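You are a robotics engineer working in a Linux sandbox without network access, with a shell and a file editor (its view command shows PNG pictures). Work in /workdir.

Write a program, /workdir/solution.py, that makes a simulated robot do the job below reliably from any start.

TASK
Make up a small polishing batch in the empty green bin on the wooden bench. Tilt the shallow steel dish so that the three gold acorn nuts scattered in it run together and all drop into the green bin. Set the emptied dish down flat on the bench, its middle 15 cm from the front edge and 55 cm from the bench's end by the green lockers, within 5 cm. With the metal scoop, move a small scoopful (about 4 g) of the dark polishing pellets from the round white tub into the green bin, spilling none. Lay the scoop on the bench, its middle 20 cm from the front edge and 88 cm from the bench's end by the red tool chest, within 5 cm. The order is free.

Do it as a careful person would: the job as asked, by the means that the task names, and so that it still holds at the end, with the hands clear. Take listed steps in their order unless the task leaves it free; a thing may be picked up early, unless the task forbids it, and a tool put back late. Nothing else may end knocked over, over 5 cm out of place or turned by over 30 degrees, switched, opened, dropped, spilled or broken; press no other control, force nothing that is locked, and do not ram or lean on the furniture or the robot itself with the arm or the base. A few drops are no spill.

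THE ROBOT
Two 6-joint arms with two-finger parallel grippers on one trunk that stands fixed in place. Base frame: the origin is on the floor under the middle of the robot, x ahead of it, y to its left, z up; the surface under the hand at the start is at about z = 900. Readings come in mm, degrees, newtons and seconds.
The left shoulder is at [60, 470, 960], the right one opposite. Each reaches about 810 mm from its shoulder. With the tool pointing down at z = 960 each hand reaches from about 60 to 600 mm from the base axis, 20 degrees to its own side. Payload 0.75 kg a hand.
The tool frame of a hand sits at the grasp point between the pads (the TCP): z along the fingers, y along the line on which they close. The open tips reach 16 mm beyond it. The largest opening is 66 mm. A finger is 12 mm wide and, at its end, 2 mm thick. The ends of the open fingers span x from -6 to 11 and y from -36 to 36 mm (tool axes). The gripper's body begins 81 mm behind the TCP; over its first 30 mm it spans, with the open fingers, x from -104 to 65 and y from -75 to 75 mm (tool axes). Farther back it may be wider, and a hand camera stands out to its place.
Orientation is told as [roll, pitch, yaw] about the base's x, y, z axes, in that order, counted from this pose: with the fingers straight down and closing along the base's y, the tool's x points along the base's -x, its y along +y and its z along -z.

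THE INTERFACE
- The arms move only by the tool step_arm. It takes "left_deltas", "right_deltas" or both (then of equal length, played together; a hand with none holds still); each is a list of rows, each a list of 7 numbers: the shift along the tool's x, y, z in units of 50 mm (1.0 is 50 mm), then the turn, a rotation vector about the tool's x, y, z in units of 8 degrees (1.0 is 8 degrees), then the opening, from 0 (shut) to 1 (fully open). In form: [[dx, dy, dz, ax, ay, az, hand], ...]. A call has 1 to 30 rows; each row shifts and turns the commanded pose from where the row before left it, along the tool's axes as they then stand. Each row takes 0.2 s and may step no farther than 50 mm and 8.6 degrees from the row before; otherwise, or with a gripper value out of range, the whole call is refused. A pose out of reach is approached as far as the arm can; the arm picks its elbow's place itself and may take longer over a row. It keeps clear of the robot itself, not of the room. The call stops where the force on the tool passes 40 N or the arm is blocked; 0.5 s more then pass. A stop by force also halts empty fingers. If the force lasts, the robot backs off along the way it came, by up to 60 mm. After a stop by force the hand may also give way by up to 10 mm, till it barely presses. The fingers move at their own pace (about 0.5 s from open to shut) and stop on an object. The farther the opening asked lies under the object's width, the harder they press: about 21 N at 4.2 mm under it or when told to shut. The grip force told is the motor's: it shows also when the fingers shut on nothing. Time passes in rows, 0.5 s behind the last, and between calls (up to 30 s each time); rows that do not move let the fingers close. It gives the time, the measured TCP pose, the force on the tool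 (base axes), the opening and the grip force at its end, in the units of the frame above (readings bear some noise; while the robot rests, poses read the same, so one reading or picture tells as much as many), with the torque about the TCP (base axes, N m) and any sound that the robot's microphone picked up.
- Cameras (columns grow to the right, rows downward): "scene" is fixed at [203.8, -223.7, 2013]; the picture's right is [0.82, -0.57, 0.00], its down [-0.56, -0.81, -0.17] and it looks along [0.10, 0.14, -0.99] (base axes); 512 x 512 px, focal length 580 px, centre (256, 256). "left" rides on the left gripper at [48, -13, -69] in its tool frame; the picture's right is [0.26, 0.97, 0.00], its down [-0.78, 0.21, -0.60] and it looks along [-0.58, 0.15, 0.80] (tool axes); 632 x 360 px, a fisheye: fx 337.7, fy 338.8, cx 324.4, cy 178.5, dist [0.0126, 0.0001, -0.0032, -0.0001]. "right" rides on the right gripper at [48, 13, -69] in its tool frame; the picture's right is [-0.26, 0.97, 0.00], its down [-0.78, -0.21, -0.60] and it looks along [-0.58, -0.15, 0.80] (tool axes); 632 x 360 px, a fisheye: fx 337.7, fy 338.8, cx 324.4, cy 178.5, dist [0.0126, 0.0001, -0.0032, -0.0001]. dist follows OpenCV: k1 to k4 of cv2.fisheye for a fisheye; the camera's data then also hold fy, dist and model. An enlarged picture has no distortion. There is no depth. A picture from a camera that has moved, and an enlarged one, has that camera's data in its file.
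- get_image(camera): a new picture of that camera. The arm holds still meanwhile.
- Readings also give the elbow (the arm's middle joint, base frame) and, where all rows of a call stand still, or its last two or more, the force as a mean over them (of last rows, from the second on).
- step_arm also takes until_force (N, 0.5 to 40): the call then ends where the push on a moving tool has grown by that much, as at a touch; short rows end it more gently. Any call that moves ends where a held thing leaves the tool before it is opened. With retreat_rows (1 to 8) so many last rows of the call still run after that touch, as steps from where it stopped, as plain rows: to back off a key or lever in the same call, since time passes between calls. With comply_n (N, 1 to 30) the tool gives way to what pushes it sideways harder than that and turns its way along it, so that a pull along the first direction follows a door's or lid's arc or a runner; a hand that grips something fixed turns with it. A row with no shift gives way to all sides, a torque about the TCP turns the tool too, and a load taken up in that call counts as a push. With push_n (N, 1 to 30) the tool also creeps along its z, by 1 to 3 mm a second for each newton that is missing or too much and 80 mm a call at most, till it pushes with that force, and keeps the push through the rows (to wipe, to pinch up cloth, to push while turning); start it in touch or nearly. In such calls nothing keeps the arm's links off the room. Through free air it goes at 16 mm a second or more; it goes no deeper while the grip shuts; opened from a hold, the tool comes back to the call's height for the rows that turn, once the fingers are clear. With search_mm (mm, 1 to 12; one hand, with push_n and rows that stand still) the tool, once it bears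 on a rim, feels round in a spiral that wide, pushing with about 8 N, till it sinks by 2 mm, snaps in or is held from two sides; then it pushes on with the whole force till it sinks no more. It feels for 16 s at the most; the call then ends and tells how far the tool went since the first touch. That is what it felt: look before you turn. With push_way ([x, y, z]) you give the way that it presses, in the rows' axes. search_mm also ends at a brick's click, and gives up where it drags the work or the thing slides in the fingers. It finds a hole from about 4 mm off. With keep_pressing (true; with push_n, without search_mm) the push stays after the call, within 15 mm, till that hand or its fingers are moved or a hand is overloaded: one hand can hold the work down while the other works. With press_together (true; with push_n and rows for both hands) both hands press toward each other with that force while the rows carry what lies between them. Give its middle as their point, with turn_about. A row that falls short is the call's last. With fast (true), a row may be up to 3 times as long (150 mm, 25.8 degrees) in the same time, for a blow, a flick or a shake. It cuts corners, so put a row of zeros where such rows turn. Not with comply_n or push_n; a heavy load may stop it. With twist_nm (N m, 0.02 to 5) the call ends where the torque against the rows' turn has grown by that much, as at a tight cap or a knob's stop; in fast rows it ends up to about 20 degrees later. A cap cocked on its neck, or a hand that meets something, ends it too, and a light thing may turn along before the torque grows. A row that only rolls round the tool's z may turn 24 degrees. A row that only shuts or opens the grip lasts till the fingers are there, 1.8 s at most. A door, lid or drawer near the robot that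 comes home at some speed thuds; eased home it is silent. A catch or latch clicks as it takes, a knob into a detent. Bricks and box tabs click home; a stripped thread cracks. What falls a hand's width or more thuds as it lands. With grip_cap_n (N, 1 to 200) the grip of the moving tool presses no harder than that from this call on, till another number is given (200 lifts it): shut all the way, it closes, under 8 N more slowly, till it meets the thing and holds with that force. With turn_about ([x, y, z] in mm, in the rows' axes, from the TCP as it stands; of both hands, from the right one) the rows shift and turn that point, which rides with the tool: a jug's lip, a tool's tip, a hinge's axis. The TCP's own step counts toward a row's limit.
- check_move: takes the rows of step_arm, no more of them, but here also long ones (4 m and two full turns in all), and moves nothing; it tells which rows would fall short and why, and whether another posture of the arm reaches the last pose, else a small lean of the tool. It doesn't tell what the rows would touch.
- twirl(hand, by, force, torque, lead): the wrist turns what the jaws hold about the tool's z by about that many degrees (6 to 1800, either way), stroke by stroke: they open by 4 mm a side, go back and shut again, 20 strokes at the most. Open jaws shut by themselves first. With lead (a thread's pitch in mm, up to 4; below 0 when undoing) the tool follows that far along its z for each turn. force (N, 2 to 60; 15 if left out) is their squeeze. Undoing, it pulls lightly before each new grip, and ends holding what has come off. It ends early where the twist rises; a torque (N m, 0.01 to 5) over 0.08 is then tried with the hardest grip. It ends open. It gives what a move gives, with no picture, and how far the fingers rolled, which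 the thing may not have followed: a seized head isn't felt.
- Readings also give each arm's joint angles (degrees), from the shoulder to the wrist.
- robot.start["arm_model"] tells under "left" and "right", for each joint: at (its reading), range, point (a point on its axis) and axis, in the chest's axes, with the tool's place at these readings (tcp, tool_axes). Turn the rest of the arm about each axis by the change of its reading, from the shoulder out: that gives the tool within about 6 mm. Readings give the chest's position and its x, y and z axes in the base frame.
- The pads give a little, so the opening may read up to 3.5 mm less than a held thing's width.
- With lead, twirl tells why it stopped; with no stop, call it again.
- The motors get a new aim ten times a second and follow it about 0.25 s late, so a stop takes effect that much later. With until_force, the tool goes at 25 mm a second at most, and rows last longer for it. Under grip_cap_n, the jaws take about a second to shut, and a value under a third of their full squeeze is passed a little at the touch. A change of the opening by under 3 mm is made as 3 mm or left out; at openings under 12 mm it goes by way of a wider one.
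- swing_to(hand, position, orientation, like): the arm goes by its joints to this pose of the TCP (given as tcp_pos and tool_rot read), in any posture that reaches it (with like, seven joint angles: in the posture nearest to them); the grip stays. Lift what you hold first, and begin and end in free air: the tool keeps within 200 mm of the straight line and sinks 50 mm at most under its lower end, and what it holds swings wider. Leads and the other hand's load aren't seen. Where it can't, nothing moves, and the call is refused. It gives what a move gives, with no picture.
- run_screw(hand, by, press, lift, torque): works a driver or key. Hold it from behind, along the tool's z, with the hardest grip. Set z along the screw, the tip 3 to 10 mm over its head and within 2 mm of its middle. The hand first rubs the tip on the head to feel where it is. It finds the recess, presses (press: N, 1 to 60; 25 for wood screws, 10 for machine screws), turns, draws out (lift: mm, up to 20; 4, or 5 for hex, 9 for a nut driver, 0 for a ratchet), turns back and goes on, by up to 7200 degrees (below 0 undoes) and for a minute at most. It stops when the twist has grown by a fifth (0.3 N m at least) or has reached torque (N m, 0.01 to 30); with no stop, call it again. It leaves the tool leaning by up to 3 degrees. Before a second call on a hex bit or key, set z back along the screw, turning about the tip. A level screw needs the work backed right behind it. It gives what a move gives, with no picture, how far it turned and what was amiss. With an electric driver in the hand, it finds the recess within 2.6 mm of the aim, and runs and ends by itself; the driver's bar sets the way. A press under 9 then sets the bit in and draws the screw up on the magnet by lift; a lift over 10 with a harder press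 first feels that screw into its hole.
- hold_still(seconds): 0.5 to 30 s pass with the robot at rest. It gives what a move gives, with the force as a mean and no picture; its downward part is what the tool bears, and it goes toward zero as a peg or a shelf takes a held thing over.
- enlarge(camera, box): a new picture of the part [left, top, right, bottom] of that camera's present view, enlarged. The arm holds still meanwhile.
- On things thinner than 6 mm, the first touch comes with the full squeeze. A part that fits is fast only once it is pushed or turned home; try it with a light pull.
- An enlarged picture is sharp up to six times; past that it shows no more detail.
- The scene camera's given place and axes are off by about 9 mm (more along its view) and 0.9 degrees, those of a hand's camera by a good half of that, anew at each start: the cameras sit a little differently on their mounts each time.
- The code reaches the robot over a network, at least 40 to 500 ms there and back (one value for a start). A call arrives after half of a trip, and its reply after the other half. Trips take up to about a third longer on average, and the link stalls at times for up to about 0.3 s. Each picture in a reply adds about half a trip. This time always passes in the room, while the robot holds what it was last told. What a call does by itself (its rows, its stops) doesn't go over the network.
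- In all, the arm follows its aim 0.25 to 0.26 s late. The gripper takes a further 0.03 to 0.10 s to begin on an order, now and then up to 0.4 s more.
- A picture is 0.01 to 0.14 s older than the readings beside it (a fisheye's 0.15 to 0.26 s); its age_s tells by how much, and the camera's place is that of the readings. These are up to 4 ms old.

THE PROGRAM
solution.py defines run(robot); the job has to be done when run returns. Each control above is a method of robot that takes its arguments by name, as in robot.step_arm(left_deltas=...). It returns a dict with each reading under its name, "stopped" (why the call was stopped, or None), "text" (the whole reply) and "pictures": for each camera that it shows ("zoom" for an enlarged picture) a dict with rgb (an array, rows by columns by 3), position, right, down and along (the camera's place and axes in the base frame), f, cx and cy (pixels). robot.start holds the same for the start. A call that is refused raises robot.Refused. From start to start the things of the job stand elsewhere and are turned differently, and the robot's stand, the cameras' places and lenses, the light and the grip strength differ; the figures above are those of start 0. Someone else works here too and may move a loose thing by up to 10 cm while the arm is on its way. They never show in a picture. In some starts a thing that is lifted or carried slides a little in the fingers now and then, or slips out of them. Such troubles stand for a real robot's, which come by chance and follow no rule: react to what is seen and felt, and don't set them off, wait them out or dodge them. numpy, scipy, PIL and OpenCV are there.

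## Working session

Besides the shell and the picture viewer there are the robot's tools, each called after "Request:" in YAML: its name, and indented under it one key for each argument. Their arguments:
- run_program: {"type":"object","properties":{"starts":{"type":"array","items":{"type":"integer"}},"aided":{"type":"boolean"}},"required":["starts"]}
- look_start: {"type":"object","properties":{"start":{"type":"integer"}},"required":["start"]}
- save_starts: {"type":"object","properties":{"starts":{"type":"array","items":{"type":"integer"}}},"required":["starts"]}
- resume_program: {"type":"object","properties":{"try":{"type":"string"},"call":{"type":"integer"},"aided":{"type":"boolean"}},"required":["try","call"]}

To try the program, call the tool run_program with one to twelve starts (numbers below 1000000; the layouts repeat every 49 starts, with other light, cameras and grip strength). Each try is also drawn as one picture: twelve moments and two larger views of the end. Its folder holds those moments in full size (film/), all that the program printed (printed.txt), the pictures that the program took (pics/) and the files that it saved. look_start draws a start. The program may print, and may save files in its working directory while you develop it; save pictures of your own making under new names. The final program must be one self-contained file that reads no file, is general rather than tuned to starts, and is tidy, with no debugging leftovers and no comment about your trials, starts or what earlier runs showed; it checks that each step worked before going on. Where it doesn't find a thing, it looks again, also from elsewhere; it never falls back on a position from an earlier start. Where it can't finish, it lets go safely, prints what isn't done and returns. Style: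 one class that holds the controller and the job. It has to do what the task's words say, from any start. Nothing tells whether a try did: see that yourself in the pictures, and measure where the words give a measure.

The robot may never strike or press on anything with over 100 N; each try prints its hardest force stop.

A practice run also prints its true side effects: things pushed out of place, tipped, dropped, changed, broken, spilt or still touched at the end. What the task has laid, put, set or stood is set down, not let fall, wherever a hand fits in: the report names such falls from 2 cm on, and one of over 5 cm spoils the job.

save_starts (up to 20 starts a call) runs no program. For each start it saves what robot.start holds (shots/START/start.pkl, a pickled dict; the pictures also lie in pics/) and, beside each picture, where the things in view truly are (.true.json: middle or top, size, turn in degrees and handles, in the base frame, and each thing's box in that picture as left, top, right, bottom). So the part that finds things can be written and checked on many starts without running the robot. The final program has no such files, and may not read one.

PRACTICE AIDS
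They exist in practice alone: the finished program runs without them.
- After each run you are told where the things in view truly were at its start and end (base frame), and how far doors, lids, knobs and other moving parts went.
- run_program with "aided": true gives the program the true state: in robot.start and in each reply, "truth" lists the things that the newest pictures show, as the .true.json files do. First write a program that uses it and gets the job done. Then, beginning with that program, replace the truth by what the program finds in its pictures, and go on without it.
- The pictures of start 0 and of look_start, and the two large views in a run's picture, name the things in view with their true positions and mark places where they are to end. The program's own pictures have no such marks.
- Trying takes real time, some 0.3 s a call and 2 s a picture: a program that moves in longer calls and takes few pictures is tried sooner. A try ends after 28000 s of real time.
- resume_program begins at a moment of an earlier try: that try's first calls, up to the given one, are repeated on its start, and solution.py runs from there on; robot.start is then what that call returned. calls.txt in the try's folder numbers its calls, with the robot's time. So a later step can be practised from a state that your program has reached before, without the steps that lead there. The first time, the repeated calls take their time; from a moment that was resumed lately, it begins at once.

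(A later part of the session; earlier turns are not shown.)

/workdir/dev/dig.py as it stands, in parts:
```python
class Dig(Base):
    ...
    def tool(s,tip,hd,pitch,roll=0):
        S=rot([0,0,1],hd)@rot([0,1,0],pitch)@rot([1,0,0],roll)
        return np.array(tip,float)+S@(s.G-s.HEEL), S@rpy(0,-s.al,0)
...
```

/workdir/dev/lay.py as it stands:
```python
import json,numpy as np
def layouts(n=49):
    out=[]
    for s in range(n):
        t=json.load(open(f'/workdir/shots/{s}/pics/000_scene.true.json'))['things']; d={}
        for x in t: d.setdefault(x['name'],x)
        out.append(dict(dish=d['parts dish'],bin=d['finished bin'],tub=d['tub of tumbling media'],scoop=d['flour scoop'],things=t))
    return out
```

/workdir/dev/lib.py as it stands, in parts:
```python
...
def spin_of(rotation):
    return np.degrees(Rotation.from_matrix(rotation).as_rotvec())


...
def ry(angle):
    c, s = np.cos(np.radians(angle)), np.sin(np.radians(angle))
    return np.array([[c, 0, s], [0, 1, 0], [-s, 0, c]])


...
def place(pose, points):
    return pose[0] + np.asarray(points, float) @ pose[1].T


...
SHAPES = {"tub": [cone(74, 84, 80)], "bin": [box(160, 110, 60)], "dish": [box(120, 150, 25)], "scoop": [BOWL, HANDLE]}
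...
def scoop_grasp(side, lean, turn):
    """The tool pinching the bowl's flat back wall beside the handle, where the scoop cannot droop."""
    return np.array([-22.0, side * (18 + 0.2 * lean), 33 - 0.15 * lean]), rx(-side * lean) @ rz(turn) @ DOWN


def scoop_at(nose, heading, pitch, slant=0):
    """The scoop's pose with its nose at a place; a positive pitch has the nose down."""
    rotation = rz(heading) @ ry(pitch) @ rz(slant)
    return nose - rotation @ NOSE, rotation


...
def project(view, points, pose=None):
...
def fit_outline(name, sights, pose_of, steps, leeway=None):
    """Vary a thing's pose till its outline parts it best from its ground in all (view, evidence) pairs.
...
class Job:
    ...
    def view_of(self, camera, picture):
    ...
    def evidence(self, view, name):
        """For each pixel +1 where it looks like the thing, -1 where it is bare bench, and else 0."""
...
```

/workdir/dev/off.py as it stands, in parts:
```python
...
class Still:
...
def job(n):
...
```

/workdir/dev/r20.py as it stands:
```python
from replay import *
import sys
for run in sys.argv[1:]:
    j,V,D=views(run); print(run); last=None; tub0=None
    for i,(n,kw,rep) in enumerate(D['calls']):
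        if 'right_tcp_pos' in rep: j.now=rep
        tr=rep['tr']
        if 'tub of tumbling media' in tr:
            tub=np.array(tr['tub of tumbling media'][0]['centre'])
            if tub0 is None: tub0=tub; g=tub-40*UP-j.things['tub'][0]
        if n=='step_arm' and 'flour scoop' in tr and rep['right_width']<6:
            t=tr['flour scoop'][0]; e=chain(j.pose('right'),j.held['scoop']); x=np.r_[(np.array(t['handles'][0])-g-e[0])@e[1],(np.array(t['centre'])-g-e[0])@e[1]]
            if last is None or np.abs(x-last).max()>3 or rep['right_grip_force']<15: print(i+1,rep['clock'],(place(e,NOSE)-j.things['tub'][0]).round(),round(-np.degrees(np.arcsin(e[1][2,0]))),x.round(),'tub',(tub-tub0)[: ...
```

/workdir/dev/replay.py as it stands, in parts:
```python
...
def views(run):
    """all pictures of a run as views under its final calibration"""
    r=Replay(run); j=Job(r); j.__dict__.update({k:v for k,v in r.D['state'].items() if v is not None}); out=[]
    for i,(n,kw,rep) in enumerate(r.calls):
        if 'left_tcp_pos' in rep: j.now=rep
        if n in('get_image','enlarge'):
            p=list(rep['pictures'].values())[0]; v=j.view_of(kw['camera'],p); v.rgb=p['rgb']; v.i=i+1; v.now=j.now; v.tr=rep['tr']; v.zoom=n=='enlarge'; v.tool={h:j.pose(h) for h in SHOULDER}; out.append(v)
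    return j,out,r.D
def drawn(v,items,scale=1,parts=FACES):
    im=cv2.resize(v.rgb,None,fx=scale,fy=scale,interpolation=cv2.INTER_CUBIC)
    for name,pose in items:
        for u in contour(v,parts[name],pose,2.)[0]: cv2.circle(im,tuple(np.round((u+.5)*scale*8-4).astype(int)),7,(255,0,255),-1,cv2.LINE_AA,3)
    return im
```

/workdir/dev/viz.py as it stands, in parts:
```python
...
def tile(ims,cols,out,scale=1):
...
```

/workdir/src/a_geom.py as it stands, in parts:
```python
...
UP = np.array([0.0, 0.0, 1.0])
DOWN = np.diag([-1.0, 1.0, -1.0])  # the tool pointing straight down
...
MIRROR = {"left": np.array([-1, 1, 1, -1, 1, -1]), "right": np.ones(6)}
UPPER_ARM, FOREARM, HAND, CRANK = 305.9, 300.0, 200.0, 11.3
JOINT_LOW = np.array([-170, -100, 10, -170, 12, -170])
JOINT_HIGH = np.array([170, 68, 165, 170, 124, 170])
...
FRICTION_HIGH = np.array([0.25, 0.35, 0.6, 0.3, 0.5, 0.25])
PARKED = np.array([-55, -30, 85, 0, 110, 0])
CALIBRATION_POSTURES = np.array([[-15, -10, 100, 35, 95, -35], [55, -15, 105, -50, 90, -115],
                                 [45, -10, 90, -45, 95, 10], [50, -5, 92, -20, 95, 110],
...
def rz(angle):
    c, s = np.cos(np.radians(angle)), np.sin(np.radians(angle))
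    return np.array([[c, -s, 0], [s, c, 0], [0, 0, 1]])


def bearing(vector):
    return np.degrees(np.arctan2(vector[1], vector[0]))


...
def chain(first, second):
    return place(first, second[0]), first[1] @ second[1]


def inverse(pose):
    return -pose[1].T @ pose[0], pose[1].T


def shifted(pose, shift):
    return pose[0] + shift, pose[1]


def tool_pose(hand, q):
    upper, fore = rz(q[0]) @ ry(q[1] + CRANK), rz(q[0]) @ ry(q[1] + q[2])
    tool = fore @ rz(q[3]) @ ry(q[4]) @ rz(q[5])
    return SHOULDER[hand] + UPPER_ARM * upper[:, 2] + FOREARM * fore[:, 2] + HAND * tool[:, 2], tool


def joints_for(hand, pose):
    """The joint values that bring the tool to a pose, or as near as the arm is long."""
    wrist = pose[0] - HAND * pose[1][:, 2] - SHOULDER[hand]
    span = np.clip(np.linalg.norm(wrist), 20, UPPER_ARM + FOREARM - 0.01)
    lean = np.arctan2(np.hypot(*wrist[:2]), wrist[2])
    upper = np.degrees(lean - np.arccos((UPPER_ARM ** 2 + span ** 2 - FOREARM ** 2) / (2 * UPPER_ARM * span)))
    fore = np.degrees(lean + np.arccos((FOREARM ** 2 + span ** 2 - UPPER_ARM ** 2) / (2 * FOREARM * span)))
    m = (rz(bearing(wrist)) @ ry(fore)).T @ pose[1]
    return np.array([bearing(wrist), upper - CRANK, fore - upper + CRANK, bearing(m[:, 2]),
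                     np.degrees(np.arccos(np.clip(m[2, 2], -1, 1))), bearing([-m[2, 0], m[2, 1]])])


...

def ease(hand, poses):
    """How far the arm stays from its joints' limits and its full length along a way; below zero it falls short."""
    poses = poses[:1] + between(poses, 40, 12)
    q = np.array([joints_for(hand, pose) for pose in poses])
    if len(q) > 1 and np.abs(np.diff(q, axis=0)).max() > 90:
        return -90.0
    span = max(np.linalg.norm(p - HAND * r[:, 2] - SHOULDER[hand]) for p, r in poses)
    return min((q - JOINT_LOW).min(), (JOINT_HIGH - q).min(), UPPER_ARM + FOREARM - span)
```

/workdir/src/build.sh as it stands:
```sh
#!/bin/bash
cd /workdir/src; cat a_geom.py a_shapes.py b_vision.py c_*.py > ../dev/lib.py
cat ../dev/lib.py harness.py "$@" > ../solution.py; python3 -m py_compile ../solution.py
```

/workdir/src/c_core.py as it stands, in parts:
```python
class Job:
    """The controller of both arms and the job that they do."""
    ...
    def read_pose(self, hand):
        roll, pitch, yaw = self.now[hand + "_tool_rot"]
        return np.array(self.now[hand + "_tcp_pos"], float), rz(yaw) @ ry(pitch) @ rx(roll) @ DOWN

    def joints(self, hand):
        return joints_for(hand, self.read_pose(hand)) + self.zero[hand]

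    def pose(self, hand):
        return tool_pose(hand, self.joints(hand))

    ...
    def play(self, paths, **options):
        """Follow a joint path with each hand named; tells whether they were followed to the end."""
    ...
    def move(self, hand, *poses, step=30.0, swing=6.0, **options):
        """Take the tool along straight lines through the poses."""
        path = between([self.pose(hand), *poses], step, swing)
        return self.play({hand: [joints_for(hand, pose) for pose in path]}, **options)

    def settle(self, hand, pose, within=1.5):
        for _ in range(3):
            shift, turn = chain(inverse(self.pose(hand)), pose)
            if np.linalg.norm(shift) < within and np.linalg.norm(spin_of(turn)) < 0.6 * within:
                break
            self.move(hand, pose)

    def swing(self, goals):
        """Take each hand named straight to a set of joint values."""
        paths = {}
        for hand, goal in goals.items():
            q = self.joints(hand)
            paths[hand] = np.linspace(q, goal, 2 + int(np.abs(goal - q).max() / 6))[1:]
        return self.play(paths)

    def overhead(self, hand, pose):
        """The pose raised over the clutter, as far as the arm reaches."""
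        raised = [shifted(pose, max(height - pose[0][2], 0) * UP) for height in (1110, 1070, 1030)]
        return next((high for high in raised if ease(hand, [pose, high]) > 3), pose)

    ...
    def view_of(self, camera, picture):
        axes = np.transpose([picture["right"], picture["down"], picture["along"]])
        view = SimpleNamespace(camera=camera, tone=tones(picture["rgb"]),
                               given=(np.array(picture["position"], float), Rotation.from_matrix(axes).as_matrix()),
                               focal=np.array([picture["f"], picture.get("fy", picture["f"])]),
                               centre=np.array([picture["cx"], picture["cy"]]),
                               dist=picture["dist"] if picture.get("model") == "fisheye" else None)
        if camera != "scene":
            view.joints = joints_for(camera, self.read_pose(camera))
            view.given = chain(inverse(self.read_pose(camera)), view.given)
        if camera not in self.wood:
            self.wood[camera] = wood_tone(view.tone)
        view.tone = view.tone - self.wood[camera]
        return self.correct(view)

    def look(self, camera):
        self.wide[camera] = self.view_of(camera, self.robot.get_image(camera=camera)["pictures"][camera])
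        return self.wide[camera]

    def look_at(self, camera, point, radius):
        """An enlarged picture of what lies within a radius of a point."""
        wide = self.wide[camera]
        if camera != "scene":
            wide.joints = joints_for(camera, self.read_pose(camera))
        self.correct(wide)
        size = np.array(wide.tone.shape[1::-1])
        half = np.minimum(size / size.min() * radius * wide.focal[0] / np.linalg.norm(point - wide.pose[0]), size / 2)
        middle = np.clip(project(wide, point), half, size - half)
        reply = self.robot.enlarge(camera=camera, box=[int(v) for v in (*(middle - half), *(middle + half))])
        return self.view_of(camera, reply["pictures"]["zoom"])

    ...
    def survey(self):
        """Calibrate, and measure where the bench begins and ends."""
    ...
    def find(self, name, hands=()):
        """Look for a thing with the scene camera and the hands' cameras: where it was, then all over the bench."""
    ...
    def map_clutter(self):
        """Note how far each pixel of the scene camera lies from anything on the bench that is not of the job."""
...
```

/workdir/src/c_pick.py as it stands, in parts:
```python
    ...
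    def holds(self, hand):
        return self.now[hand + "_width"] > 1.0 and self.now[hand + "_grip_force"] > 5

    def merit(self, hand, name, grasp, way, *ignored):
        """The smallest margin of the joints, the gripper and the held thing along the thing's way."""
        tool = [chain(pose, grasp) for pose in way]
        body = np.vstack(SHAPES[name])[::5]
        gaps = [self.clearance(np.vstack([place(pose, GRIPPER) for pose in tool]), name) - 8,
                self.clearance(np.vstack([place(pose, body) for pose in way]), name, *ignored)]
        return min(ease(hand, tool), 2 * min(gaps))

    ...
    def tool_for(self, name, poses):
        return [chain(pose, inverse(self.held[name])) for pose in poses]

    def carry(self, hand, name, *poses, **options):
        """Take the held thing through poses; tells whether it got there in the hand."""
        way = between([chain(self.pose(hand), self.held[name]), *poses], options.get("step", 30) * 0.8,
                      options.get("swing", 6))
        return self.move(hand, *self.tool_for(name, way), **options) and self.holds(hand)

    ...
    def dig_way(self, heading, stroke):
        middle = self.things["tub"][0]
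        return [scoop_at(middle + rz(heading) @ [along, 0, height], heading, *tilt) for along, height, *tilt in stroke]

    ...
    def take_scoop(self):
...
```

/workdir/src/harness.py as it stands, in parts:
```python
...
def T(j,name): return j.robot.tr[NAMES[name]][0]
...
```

View /workdir/dev/m.png

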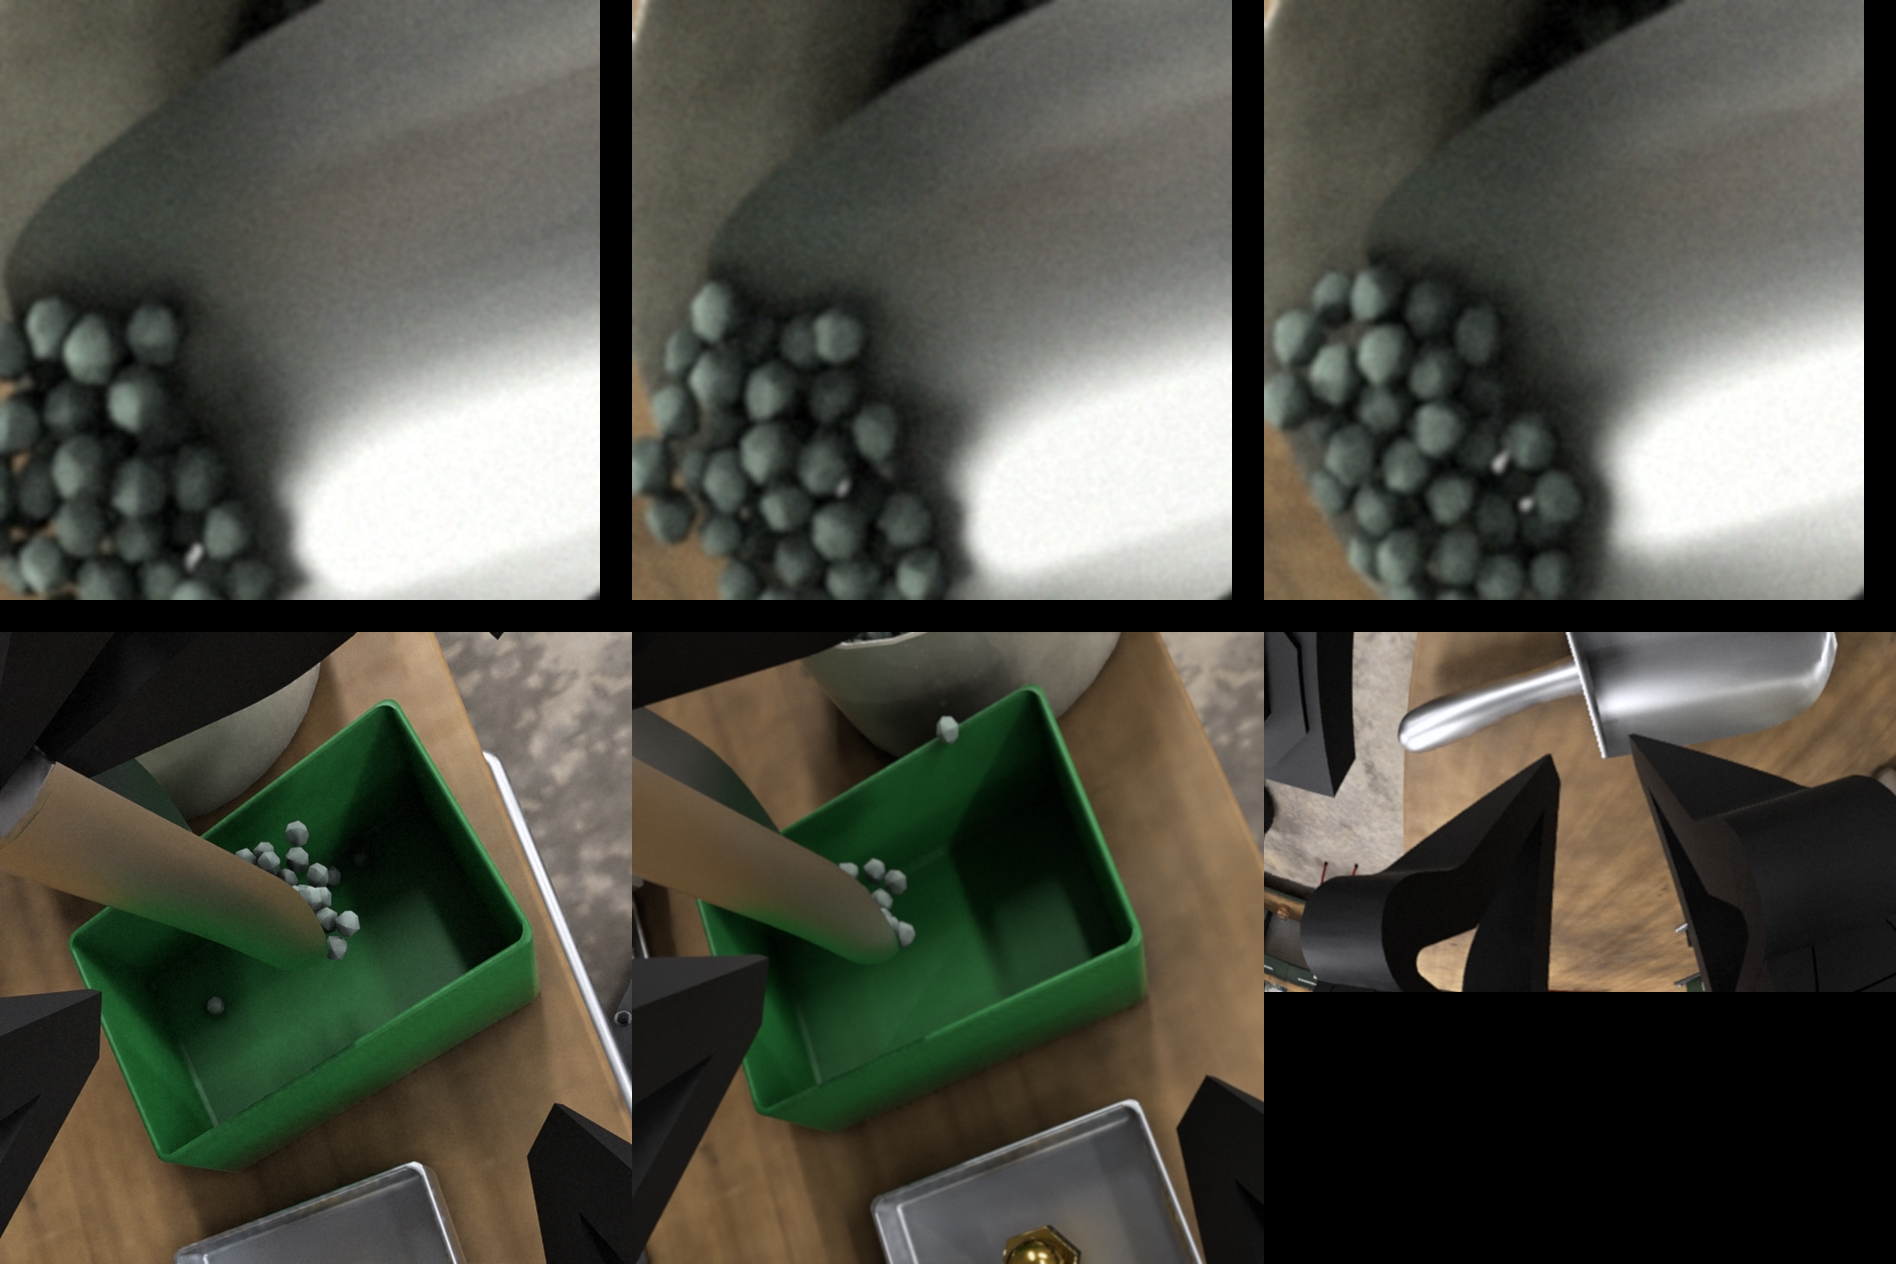

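```bash
cd /workdir/src; python3 - <<'E'
s=open('a_geom.py').read()
s=s.replace('''def joints_for(hand, pose):
    """The joint values that bring the tool to a pose, or as near as the arm is long."""''','''def joints_for(hand, pose, bend=1):
    """The joint values that bring the tool to a pose; bend is the sign of the wrist's pitch."""''')
s=s.replace('''    return np.array([bearing(wrist), upper - CRANK, fore - upper + CRANK, bearing(m[:, 2]),
                     np.degrees(np.arccos(np.clip(m[2, 2], -1, 1))), bearing([-m[2, 0], m[2, 1]])])''','''    return np.array([bearing(wrist), upper - CRANK, fore - upper + CRANK, bearing(bend * m[:, 2]),
                     bend * np.degrees(np.arccos(np.clip(m[2, 2], -1, 1))), bearing(bend * m[2, :2] * [-1, 1])])''')
s=s.replace("def ease(hand, poses):","def ease(hand, poses, bend=1):")
s=s.replace("q = np.array([joints_for(hand, pose) for pose in poses])","q = np.array([joints_for(hand, pose, bend) for pose in poses])")
s=s.replace("return min((q - JOINT_LOW).min(), (JOINT_HIGH - q).min(), UPPER_ARM + FOREARM - span)","return min((q - JOINT_LOW).min(), (JOINT_HIGH - q).min(), np.abs(q[:, 4]).min() - 12, UPPER_ARM + FOREARM - span)")
s=s.replace("JOINT_LOW = np.array([-170, -100, 10, -170, 12, -170])","JOINT_LOW = np.array([-170, -100, 10, -170, -103, -170])")
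s=s.replace("PARKED = np.array([-55, -30, 85, 0, 110, 0])","PARKED = np.array([-55, -30, 85, 0, 110, 0])\nFLIP_POSTURE = np.array([10, -35, 115, 90, 25, 0])")
open('a_geom.py','w').write(s)
s=open('c_core.py').read()
s=s.replace('''    def joints(self, hand):
        return joints_for(hand, self.read_pose(hand)) + self.zero[hand]
''','''    def bend(self, hand):
        return 1 if self.now[hand + "_joint angles"][5] > 0 else -1

    def read_joints(self, hand):
        return joints_for(hand, self.read_pose(hand), self.bend(hand))

    def joints(self, hand):
        return self.read_joints(hand) + self.zero[hand]
''')
s=s.replace("return self.play({hand: [joints_for(hand, pose) for pose in path]}, **options)","return self.play({hand: [joints_for(hand, pose, self.bend(hand)) for pose in path]}, **options)")
s=s.replace("view.joints = joints_for(camera, self.read_pose(camera))","view.joints = self.read_joints(camera)").replace("wide.joints = joints_for(camera, self.read_pose(camera))","wide.joints = self.read_joints(camera)")
s=s.replace('''    def overhead(self, hand, pose):''','''    def bend_wrist(self, hand, bend):
        """Bring the wrist's pitch to the given sign, high over the bench."""
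        if bend != self.bend(hand):
            self.swing({hand: FLIP_POSTURE * MIRROR[hand] * [1, 1, 1, 1, -bend, 1]})
            q = self.read_joints(hand) * [1, 1, 1, 1, -1, 1]
            position, rotation = tool_pose(hand, q)
            angles = Rotation.from_matrix(rotation @ DOWN).as_euler("xyz", degrees=True)
            self.now = self.robot.swing_to(hand=hand, position=position.tolist(), orientation=angles.tolist(),
                                           like=np.insert(q, 2, 0).tolist())
            self.lead[hand] = np.zeros(6)

    def overhead(self, hand, pose):''')
s=s.replace("if ease(hand, [pose, high]) > 3","if ease(hand, [pose, high], self.bend(hand)) > 3")
open('c_core.py','w').write(s)
s=open('c_pick.py').read()
s=s.replace("def merit(self, hand, name, grasp, way, *ignored):","def merit(self, hand, name, grasp, way, *ignored, bend=1):").replace("min(ease(hand, tool), 2","min(ease(hand, tool, bend), 2")
open('c_pick.py','w').write(s)
E
cat > x9.py <<'E'
Job.sides=(1,)
def prepare(j):
    j.survey()
    for name in('tub','bin','dish','scoop'): j.find(name)
    j.map_clutter(); j.refit=lambda *a:True; h='right'
    for _ in range(4):
        j.take_scoop(); s=chain(j.pose(h),j.held['scoop']); j.look(h)
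        if j.carry(h,'scoop',shifted(s,120*UP)): break
    g=inverse(j.held['scoop'])
    m,hd=max((j.merit(h,'scoop',g,j.dig_way(a,[(-20,110,50),(-25,6,78),(20,6,78),(28,16,45),(10,110,45),(0,70,105)]),'tub',bend=-1),a) for a in range(-180,180,10))
    j.bend_wrist(h,-1); print(hd,round(m),j.now['right_joint angles']); j.find('tub')
    j.swing({h:joints_for(h,j.tool_for('scoop',j.dig_way(hd,[(0,120,50)]))[0],-1)})
    return hd
def experiment(j):
    hd=prepare(j); h='right'; way=lambda *s:j.dig_way(hd,s); go=lambda *s,**k:j.carry(h,'scoop',*way(*s),**k)
    def dig(z,l):
        go((-l/2-5,45,78)); j.settle(h,j.tool_for('scoop',way((-l/2-5,45,78)))[0],2); go((-l/2-5,z,78),step=8); go((l/2-5,z,78),(l/2,z+3,60),(l/2+2,z+12,45),step=8,swing=3); go((10,70,45),(25,115,45))
        j.marks.append(('%d %d'%(z,l),len(j.robot.calls)+1)); j.look(h); go((0,105,45)); j.look(h)
        go((-15,65,75),(-15,65,104),(-15,65,80),swing=5)
    for z,l in((6,0),(6,10),(6,20),(6,30),(11,10),(11,20),(11,30),(16,20),(16,30),(16,45),(6,10),(6,20)):
        if j.holds(h): dig(z,l)
E
./build.sh x9.py; cd ../dev; cat > p6.py <<'E'
from off import *
J=[job(n) for n in range(49)]
g=scoop_grasp(1,0,90); r=[]
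for j in J:
    M=lambda way,*i:j.merit('right','scoop',g,way,*i,bend=-1); b=j.things['bin'][0]
    dig=max((M(j.dig_way(a,[(-20,110,50),(-25,6,78),(20,6,78),(28,16,45),(25,115,45),(-15,65,105)]),'tub'),a) for a in range(-180,180,10))
    dump=max((M([scoop_at(b+rz(h)@[-10,0,zz],h,pp) for zz,pp in((100,68),(65,80),(65,104))],'bin'),h) for h in range(-180,180,10))
    r.append([*dig,*dump])
print(np.array(r).T.round())
E
python3 p6.py
```

```text
[[  20.   21.   20.   20.   20.   21.   23.   19.   18.   20.   21.   12.   21.   19.   19.   22.   21.   20.   22.   19.   19.   16.   19.   17.   19.   15.   19.   17.   14.    5.   21.   19.   20.   18.   12.   20.
    22.   19.   18.   22.   22.   19.   22.   22.   20.   14.   20.   18.   22.]
 [-160. -180. -180. -160. -160. -170. -180. -160. -180. -180. -170. -170. -180. -170. -180. -180. -180. -170. -170. -170. -170. -160. -170. -160. -170. -170. -170. -160. -160. -150. -180. -160. -170. -180. -170. -170.
  -180. -170. -170. -170. -180. -160. -180. -170. -170. -170. -170. -170. -170.]
 [  28.   29.   23.   31.   31.   33.   14.   32.   31.   32.   16.   27.   30.   30.   29.   31.   28.   27.   14.   27.   26.   28.   31.   32.   30.   32.   32.   26.   31.   30.   30.   32.   28.   28.   31.   27.
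    30.   29.   27.   23.   27.   30.   31.   23.   31.   29.   32.   29.   14.]
 [-160. -170. -150. -150. -160. -160. -150. -160. -160. -160. -150. -150. -170. -160. -170. -160. -160. -160. -150. -170. -160. -160. -160. -160. -160. -160. -160. -150. -150. -160. -170. -160. -160. -160. -170. -160.
  -170. -160. -160. -160. -160. -150. -160. -160. -160. -160. -160. -160. -150.]]
```

Request:
run_program:
  starts: [0,9,7]
  aided: true

```text
start 0: the program ran to its end; ended at 282 s after 164 calls; force stops 0; side effects: media scoop is still touched; picture: runs/025_start0/film.png
truly, at the start (base frame, mm): parts dish middle [370.0, 200.0, 912.0], turned 0.0 degrees; finished bin middle [370.0, 30.0, 930.0], turned 90.0 degrees; tarnished acorn nut middle [340.0, 220.0, 919.0], turned 0.0 degrees; tarnished acorn nut middle [370.0, 175.0, 919.0], turned 0.0 degrees; tarnished acorn nut middle [400.0, 220.0, 919.0], turned 0.0 degrees; main bench top top [630.0, -200.0, 900.0], turned -90.0 degrees; flour scoop middle [361.0, -332.0, 921.0], turned 177.0 degrees; tub of tumbling media middle [330.0, -127.0, 940.0], turned 92.0 degrees; idle screw middle [549.0, -350.0, 970.0], turned to 0.0 degrees (shut 0.0, open 180.0); carburettor top middle [600.0, -350.0, 1025.0], turned -90.0 degrees; new spark plug middle [590.0, 460.0, 944.0], turned 0.0 degrees; used spark plug middle [590.0, 420.0, 944.0], turned 0.0 degrees; horn fuse middle [600.0, -514.0, 937.0], turned -90.0 degrees; choke knob middle [628.0, -388.0, 998.0], slid to -0.0 (shut 0.0, open 15.0); sooty spark plug middle [590.0, 380.0, 944.0], turned 0.0 degrees; lamp fuse middle [600.0, -560.0, 937.0], turned -90.0 degrees
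truly, at the end (base frame, mm): parts dish middle [370.0, 200.0, 912.0], turned 0.0 degrees; finished bin middle [370.0, 30.0, 930.0], turned 90.0 degrees; tarnished acorn nut middle [340.0, 220.0, 919.0], turned 0.0 degrees; tarnished acorn nut middle [370.0, 175.0, 919.0], turned 0.0 degrees; tarnished acorn nut middle [400.0, 220.0, 919.0], turned 0.0 degrees; main bench top top [630.0, -200.0, 900.0], turned -90.0 degrees; flour scoop middle [358.0, -120.0, 1075.0], turned 17.0 degrees; tub of tumbling media middle [330.0, -127.0, 940.0], turned 92.0 degrees; fitted spark plug middle [600.0, -65.0, 1001.0], turned -90.0 degrees; cylinder head middle [588.0, -100.0, 947.0], turned -90.0 degrees; idle screw middle [549.0, -350.0, 970.0], turned to 0.0 degrees (shut 0.0, open 180.0); carburettor top middle [600.0, -350.0, 1025.0], turned -90.0 degrees; carburettor middle [606.0, -350.0, 957.0], turned -90.0 degrees; fuse drawer middle [390.0, 44.0, 767.0], slid to 0.0 (shut 0.0, open 304.0); choke knob middle [628.0, -388.0, 998.0], slid to -0.0 (shut 0.0, open 15.0); flat lamp battery middle [590.0, 130.0, 911.0], turned -90.0 degrees
truly, parts that move: idle screw turns from 0 (shut) to 180 (open) degrees: 0 at the start, 0 to 0 on the way, 0 at the end; choke knob slides from 0 (shut) to 15 (open) mm: -0 at the start, -0 to -0 on the way, -0 at the end; remote button slides from 0 (shut) to 5 (open) mm: -0 at the start, -0 to -0 on the way, -0 at the end; relay drawer slides from 0 (shut) to 304 (open) mm: 0 at the start, 0 to 0 on the way, 0 at the end; bearing drawer slides from 0 (shut) to 304 (open) mm: 0 at the start, 0 to 0 on the way, 0 at the end; voltage dial turns from 0 (shut) to 180 (open) degrees: 0 at the start, 0 to 0 on the way, 0 at the end;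 fuse drawer slides from 0 (shut) to 304 (open) mm: 0 at the start, 0 to 0 on the way, 0 at the end
-160 18 [10.7, -35.3, 0.0, 115.3, 90.6, -23.4, -1.7]

start 9: the program ran to its end; ended at 227 s after 158 calls; force stops 0; side effects: media scoop was dropped, not set down; flour scoop was let fall 7 cm into its place; picture: runs/025_start9/film.png
truly, at the start (base frame, mm): parts dish middle [470.0, 200.0, 912.0], turned 0.0 degrees; finished bin middle [430.0, 33.0, 930.0], turned -82.0 degrees; tarnished acorn nut middle [440.0, 220.0, 919.0], turned 0.0 degrees; tarnished acorn nut middle [470.0, 175.0, 919.0], turned 0.0 degrees; tarnished acorn nut middle [500.0, 220.0, 919.0], turned 0.0 degrees; main bench top top [730.0, -200.0, 900.0], turned -90.0 degrees; flour scoop middle [521.0, -349.0, 921.0], turned -32.0 degrees; tub of tumbling media middle [448.0, -153.0, 940.0], turned 95.0 degrees; idle screw middle [649.0, -350.0, 970.0], turned to 0.0 degrees (shut 0.0, open 180.0); bearing drawer middle [490.0, -444.0, 767.0], slid to 0.0 (shut 0.0, open 304.0); relay drawer middle [490.0, 533.0, 767.0], slid to 0.0 (shut 0.0, open 304.0); carburettor top middle [700.0, -350.0, 1025.0], turned -90.0 degrees; new spark plug middle [690.0, 460.0, 944.0], turned 0.0 degrees; used spark plug middle [690.0, 420.0, 944.0], turned 0.0 degrees
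truly, at the end (base frame, mm): parts dish middle [470.0, 200.0, 912.0], turned 0.0 degrees; finished bin middle [430.0, 33.0, 930.0], turned -82.0 degrees; tarnished acorn nut middle [440.0, 220.0, 919.0], turned 0.0 degrees; tarnished acorn nut middle [470.0, 175.0, 919.0], turned 0.0 degrees; tarnished acorn nut middle [500.0, 220.0, 919.0], turned 0.0 degrees; main bench top top [730.0, -200.0, 900.0], turned -90.0 degrees; flour scoop middle [500.0, -151.0, 988.0], turned -15.0 degrees; tub of tumbling media middle [449.0, -153.0, 940.0], turned 95.0 degrees; fitted spark plug middle [700.0, -65.0, 1001.0], turned -90.0 degrees; idle screw middle [649.0, -350.0, 970.0], turned to 0.0 degrees (shut 0.0, open 180.0); cylinder head middle [688.0, -100.0, 947.0], turned -90.0 degrees; carburettor top middle [700.0, -350.0, 1025.0], turned -90.0 degrees; carburettor middle [706.0, -350.0, 957.0], turned -90.0 degrees; choke knob middle [728.0, -388.0, 998.0], slid to -0.0 (shut 0.0, open 15.0); voltage dial middle [852.0, -115.0, 960.0], turned to 0.0 degrees (shut 0.0, open 180.0); flat lamp battery middle [690.0, 130.0, 911.0], turned -90.0 degrees
truly, parts that move: idle screw turns from 0 (shut) to 180 (open) degrees: 0 at the start, 0 to 0 on the way, 0 at the end; bearing drawer slides from 0 (shut) to 304 (open) mm: 0 at the start, 0 to 0 on the way, 0 at the end; relay drawer slides from 0 (shut) to 304 (open) mm: 0 at the start, 0 to 0 on the way, 0 at the end; choke knob slides from 0 (shut) to 15 (open) mm: -0 at the start, -0 to -0 on the way, -0 at the end; fuse drawer slides from 0 (shut) to 304 (open) mm: 0 at the start, 0 to 0 on the way, 0 at the end; voltage dial turns from 0 (shut) to 180 (open) degrees: 0 at the start, 0 to 0 on the way, 0 at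 the end
-180 18 [9.4, -35.5, 0.0, 115.5, 93.5, -23.5, -2.1]
STOP 158 stopped in row 17 (right hand): the held thing left the tool; the commanded pose is now th

start 7: the program ran to its end; ended at 325 s after 176 calls; force stops 0; side effects: media scoop is still touched; picture: runs/025_start7/film.png
truly, at the start (base frame, mm): parts dish middle [420.0, 200.0, 912.0], turned 0.0 degrees; finished bin middle [420.0, 30.0, 930.0], turned 90.0 degrees; tarnished acorn nut middle [390.0, 220.0, 919.0], turned 0.0 degrees; tarnished acorn nut middle [420.0, 175.0, 919.0], turned 0.0 degrees; tarnished acorn nut middle [450.0, 220.0, 919.0], turned 0.0 degrees; main bench top top [680.0, -200.0, 900.0], turned -90.0 degrees; flour scoop middle [374.0, -342.0, 921.0], turned -141.0 degrees; tub of tumbling media middle [349.0, -127.0, 940.0], turned -88.0 degrees; idle screw middle [599.0, -350.0, 970.0], turned to 0.0 degrees (shut 0.0, open 180.0); carburettor top middle [650.0, -350.0, 1025.0], turned -90.0 degrees; new spark plug middle [640.0, 460.0, 944.0], turned 0.0 degrees; used spark plug middle [640.0, 420.0, 944.0], turned 0.0 degrees; sooty spark plug middle [640.0, 380.0, 944.0], turned 0.0 degrees; horn fuse middle [650.0, -514.0, 937.0], turned -90.0 degrees; bearing drawer middle [440.0, -444.0, 767.0], slid to 0.0 (shut 0.0, open 304.0); choke knob middle [678.0, -388.0, 998.0], slid to -0.0 (shut 0.0, open 15.0)
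truly, at the end (base frame, mm): parts dish middle [420.0, 200.0, 912.0], turned 0.0 degrees; finished bin middle [420.0, 30.0, 930.0], turned 90.0 degrees; tarnished acorn nut middle [390.0, 220.0, 919.0], turned 0.0 degrees; tarnished acorn nut middle [420.0, 175.0, 919.0], turned 0.0 degrees; tarnished acorn nut middle [450.0, 220.0, 919.0], turned 0.0 degrees; main bench top top [680.0, -200.0, 900.0], turned -90.0 degrees; flour scoop middle [372.0, -124.0, 1077.0], turned 12.0 degrees; tub of tumbling media middle [349.0, -127.0, 940.0], turned -87.0 degrees; fitted spark plug middle [650.0, -65.0, 1001.0], turned -90.0 degrees; cylinder head middle [638.0, -100.0, 947.0], turned -90.0 degrees; idle screw middle [599.0, -350.0, 970.0], turned to 0.0 degrees (shut 0.0, open 180.0); carburettor top middle [650.0, -350.0, 1025.0], turned -90.0 degrees; carburettor middle [656.0, -350.0, 957.0], turned -90.0 degrees; fuse drawer middle [440.0, 44.0, 767.0], slid to 0.0 (shut 0.0, open 304.0); choke knob middle [678.0, -388.0, 998.0], slid to -0.0 (shut 0.0, open 15.0); flat lamp battery middle [640.0, 130.0, 911.0], turned -90.0 degrees
truly, parts that move: idle screw turns from 0 (shut) to 180 (open) degrees: 0 at the start, 0 to 0 on the way, 0 at the end; bearing drawer slides from 0 (shut) to 304 (open) mm: 0 at the start, 0 to 0 on the way, 0 at the end; choke knob slides from 0 (shut) to 15 (open) mm: -0 at the start, -0 to -0 on the way, -0 at the end; relay drawer slides from 0 (shut) to 304 (open) mm: 0 at the start, 0 to 0 on the way, 0 at the end; fuse drawer slides from 0 (shut) to 304 (open) mm: 0 at the start, 0 to 0 on the way, 0 at the end
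-160 18 [8.6, -36.2, 0.0, 117.1, 93.3, -24.8, -6.2]
```

```bash
cd /workdir/dev; python3 r20.py 025_start0 025_start9 025_start7; cat > r24.py <<'E'
from replay import *
import sys
ims=[]
for run in sys.argv[1:]:
    j,V,D=views(run); by={v.i:v for v in V}; row=[]
    for name,i in D['marks']:
        im=cv2.resize(by[i].rgb[40:260,:150],None,fx=2,fy=2,interpolation=cv2.INTER_CUBIC); cv2.putText(im,run[9:]+': '+name,(5,25),0,.8,(255,255,0),2); row.append(im)
    ims+=row+[row[0]*0]*(12-len(row))
tile(ims,9,'m.png',.7)
E
python3 r24.py 025_start0 025_start9 025_start7
```

```text
025_start0
49 71.4 [ 140. -217.   -1.] 0 [-66.  -0.  26.  -0.   3.  23.] tub [0. 0.] 1.9 21.6
68 107.7 [14.  4. 64.] 80 [-68.  -1.  23.  -3.   1.  20.] tub [0. 0.] 1.9 21.1
118 200.9 [16.  4. 63.] 80 [-68.  -1.  17.  -2.   2.  13.] tub [0. 0.] 1.9 21.3
142 243.8 [-23.  -8.  28.] 45 [-68.  -1.  13.  -1.   2.  10.] tub [0. 0.] 1.9 21.2
159 274.5 [-12.  -2.  17.] 45 [-67.  -0.  10.  -2.   2.   6.] tub [0. 0.] 1.9 21.4
025_start9
49 58.9 [ -16. -132.   -0.] 0 [-67.   0.  25.  -2.   3.  21.] tub [0. 0.] 1.9 29.6
58 74.5 [ 4. -2. 40.] 78 [-65.  -1.  23.   1.   2.  20.] tub [0. 0.] 1.9 30.3
111 158.1 [-11.  -0.  24.] 45 [-65.   0.  19.   0.   2.  15.] tub [0. 0.] 1.9 30.0
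133 189.4 [-11.   3.  26.] 45 [-65.   0.  16.   1.   3.  13.] tub [0. 0.] 1.9 30.3
142 203.6 [-15.   2.  28.] 45 [-65.   0.   8.   0.   4.   5.] tub [0. 0.] 1.9 29.9
152 214.5 [28. -3. 21.] 78 [-64.  -2.   4.   1.   1.   2.] tub [0. 0.] 1.9 30.5
154 221.1 [-27.   3. 107.] 44 [-65.  -1.   3.   0.   2.  -2.] tub [0. 0.] 1.7 29.8
158 226.8 [16. -1. 63.] 80 [ 33.   9. -78.  78.  -3. -31.] tub [1. 0.] 0.0 21.9
025_start7
49 79.8 [ 116. -152.   -0.] 0 [-66.   0.  26.  -1.   2.  22.] tub [0. 0.] 1.8 33.1
54 92.8 [  76. -168.  297.] 80 [-63.  -1.  24.   2.   0.  20.] tub [0. 0.] 1.8 33.1
57 99.2 [  2.  -1. 111.] 49 [-69.   2.  25.  -3.   3.  22.] tub [0. 0.] 1.8 33.3
84 152.4 [15.  6. 67.] 80 [-67.   3.  19.  -1.   4.  16.] tub [0. 0.] 1.8 33.3
156 286.4 [15.  6. 65.] 80 [-67.   3.  13.  -1.   5.  11.] tub [0. 0.] 1.8 32.5
```

View /workdir/dev/m.png

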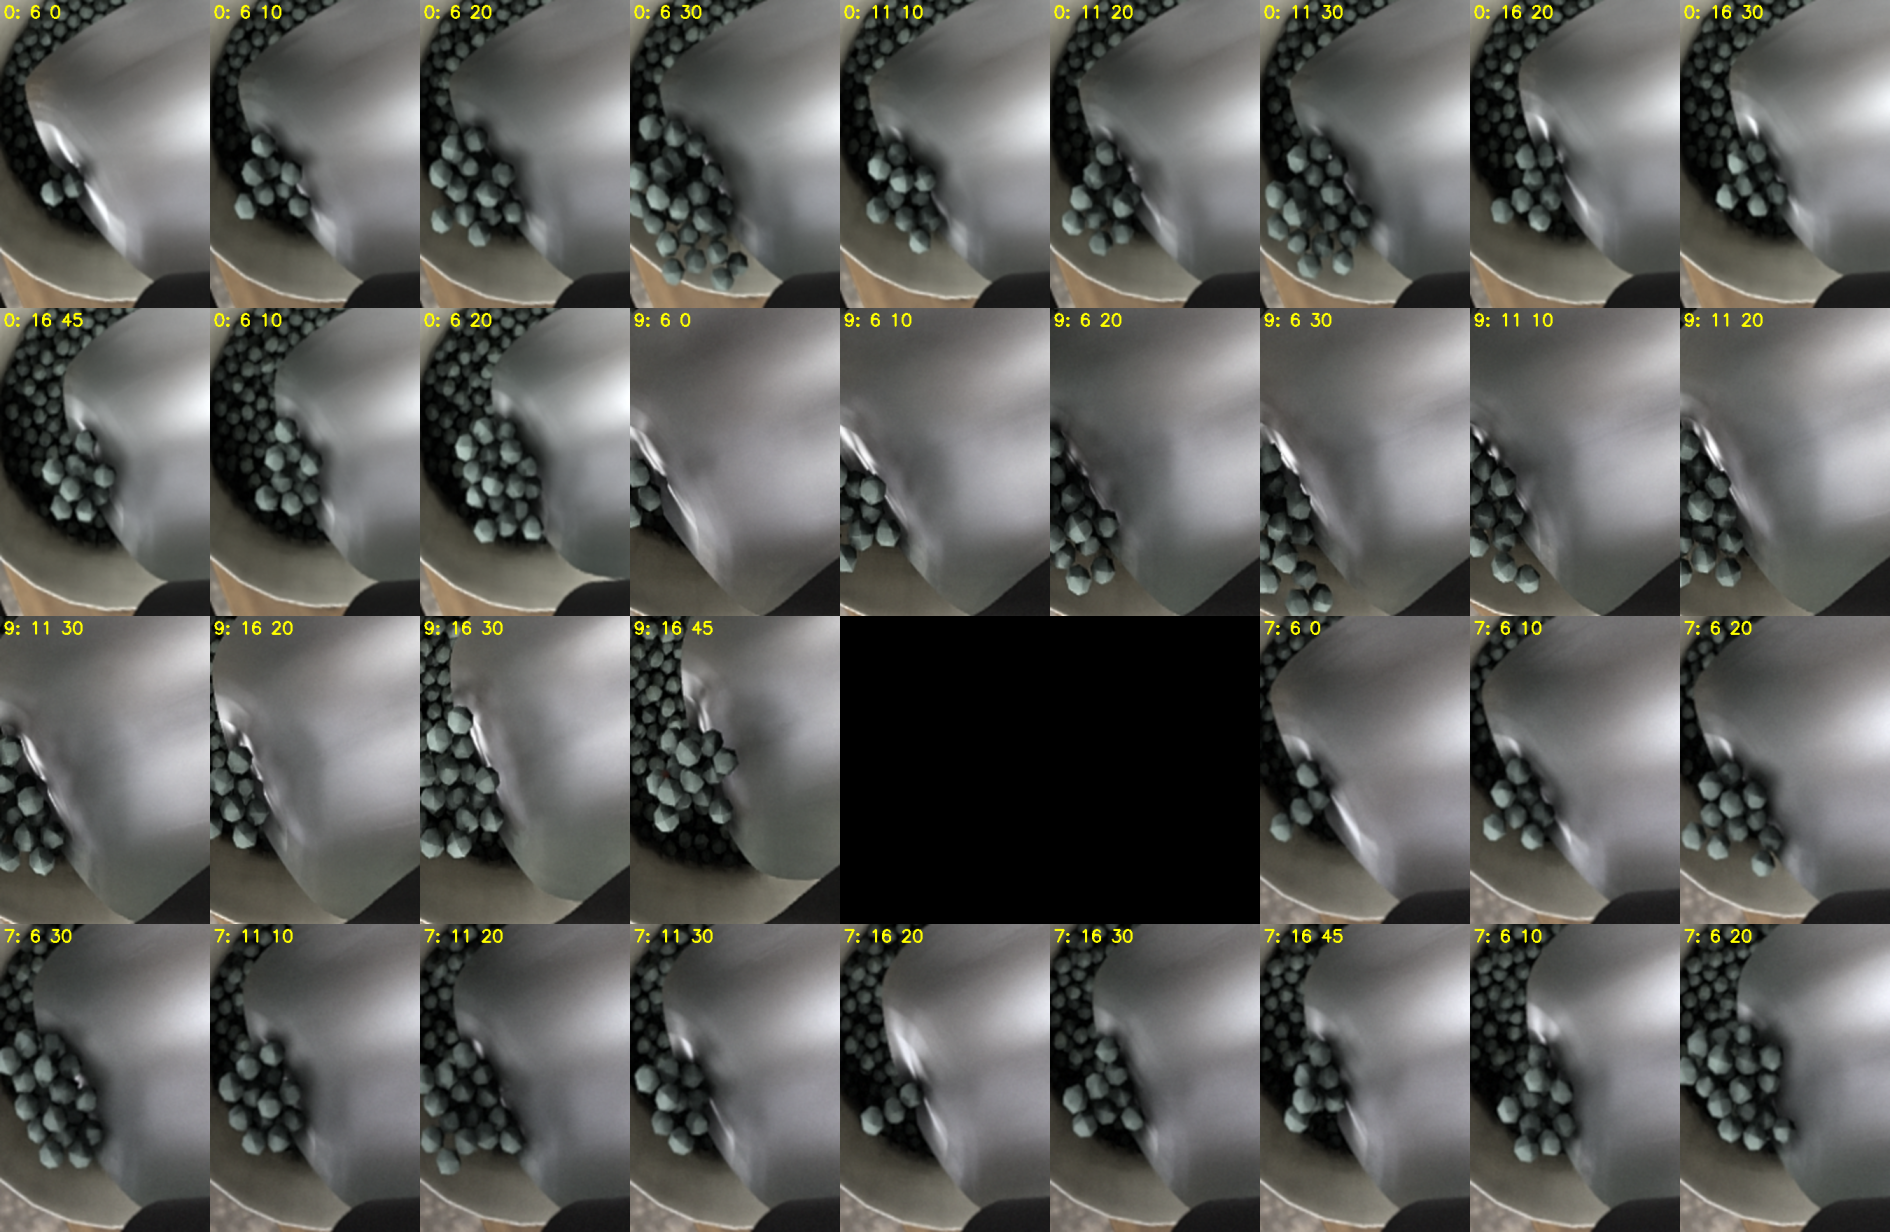

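```bash
cd /workdir/dev; cat > r25.py <<'E'
from off import *
r=[]
for n in range(60):
    j=Job(Still(n)); v=j.view_of('right',j.now['pictures']['right']); v.pose=v.given
    u=[project(v,place(inverse(scoop_grasp(s,0,t)),[[104,0,6],[110,0,22],[100,-20,20],[100,20,20]])) for s,t in((1,90),(-1,90),(-1,-90),(1,-90))]
    r.append([*v.given[0],*spin_of(v.given[1]),v.focal[0],*u[0][:,0],u[1][1,0],632-u[2][1,0]])
r=np.array(r); print(r.min(0),r.max(0),r.std(0),sep='\n'); print(r[[0,7,9,14,32,39]]); print(np.sort(r[:,8]).round())
from replay import *
for run in('025_start0','025_start9','025_start7'):
    j,V,D=views(run); print(j.mount['right'],j.zero['right'],V[-1].given[0],V[-1].focal,V[-1].centre,V[-1].dist)
E
python3 r25.py
```

```text
[ 47.   12.2 -69.  -25.8 -33.5 100.7 337.7  39.9  13.8   0.8  53.1  60.6 -50.9]
[ 48.3  13.2 -68.2 -25.5 -33.2 100.9 337.7  42.9  16.7   3.9  56.   63.4 -48.4]
[0.3 0.3 0.2 0.1 0.1 0.1 0.  0.6 0.6 0.6 0.6 0.6 0.6]
[[ 47.4  12.4 -68.5 -25.7 -33.3 100.9 337.7  41.2  15.1   2.1  54.5  62.1 -50.1]
 [ 47.9  13.  -68.7 -25.7 -33.3 100.8 337.7  41.   14.9   2.1  54.2  61.7 -48.4]
 [ 47.4  12.9 -68.2 -25.7 -33.3 100.8 337.7  39.9  13.8   0.8  53.1  60.6 -49.8]
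 [ 48.1  12.9 -68.8 -25.6 -33.4 100.7 337.7  41.8  15.7   2.9  54.9  62.3 -49.1]
 [ 48.3  12.6 -68.6 -25.8 -33.4 100.8 337.7  41.5  15.5   2.5  54.8  62.3 -49.2]
 [ 47.6  12.7 -68.5 -25.7 -33.3 100.8 337.7  40.7  14.6   1.7  53.9  61.4 -49.5]]
[14. 14. 14. 14. 14. 14. 14. 14. 14. 14. 14. 14. 15. 15. 15. 15. 15. 15. 15. 15. 15. 15. 15. 15. 15. 15. 15. 15. 15. 15. 15. 15. 15. 15. 15. 15. 15. 15. 15. 15. 16. 16. 16. 16. 16. 16. 16. 16. 16. 16. 16. 16. 16. 16.
 16. 16. 16. 16. 16. 17.]
[ 5.2  4.4 -9.1  0.2  0.2 -0. ] [-0.8 -0.3  0.5  1.4  0.7 -0.2] [ 47.3  12.1 -68.5] [337.7 338.8] [324.4 178.5] [ 0.  0. -0. -0.]
[-6.1 -1.4 10.6 -0.  -0.3  0.1] [ 0.9 -0.3  0.4 -2.9  0.4  2.1] [ 47.8  12.3 -68.4] [337.7 338.8] [324.4 178.5] [ 0.  0. -0. -0.]
[ 0.8 -0.3 -0.1  0.5  0.1  0.2] [ 0.1  0.5 -0.8 -0.8  0.3  3.9] [ 47.8  12.6 -68.5] [337.7 338.8] [324.4 178.5] [ 0.  0. -0. -0.]
```

```bash
cd /workdir/dev; cat > r26.py <<'E'
from replay import *
ims=[]
for run,side in(('025_start0',1),('025_start9',1),('025_start7',1),('021_start39',-1),('021_start32',-1),('020_start14',1)):
    j,V,D=views(run); held=inverse(scoop_grasp(side,0,90*side)); j.things.pop('scoop',None)
    v=[v for v in V if v.camera=='right' and v.now['right_width']<5 and not v.zoom][0]; tool=v.tool['right']; ev=j.evidence(v,'scoop')
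    out=[]
    def pose_of(x): return chain(tool,chain((np.array([x[0],0,x[1]]),ry(x[2])),held))
    pose,*q=fit_outline('scoop',[(v,ev)],pose_of,[3,3,6],np.array([10,10,15])); d=chain(chain(inverse(tool),pose),inverse(held))
    print(run,d[0],spin_of(d[1]),np.round(q,2),j.mount['right'])
    ims+=[drawn(v,[('scoop',chain(tool,held))],parts=SHAPES),drawn(v,[('scoop',pose)],parts=SHAPES),np.uint8(127+127*ev)]
tile(ims,3,'m.png',.9)
E
python3 r26.py
```

```text
025_start0 [ 2.4  0.  -2.6] [ 0.  -2.1  0. ] [0.6 0. ] [ 5.2  4.4 -9.1  0.2  0.2 -0. ]
025_start9 [ 2.8 -0.  -0.5] [-0.  -2.3  0. ] [0.3 0. ] [-6.1 -1.4 10.6 -0.  -0.3  0.1]
025_start7 [ 0.7 -0.  -0.2] [-0.  -1.9  0. ] [0.5 0. ] [ 0.8 -0.3 -0.1  0.5  0.1  0.2]
021_start39 [ 2.4 -0.  -4.7] [-0.  -4.9 -0. ] [0.4 0. ] [-0.6  2.1 -4.  -0.2 -0.1 -0. ]
021_start32 [-0.  -0.   0.1] [-0.  -2.5 -0. ] [0.4 0. ] [ 4.2  3.5 -7.  -0.7 -0.5  0. ]
020_start14 [ 0.6 -0.   1.2] [0. 0. 0.] [0.5 0. ] [-1.   1.2  3.5  0.6 -0.1  0.1]
```

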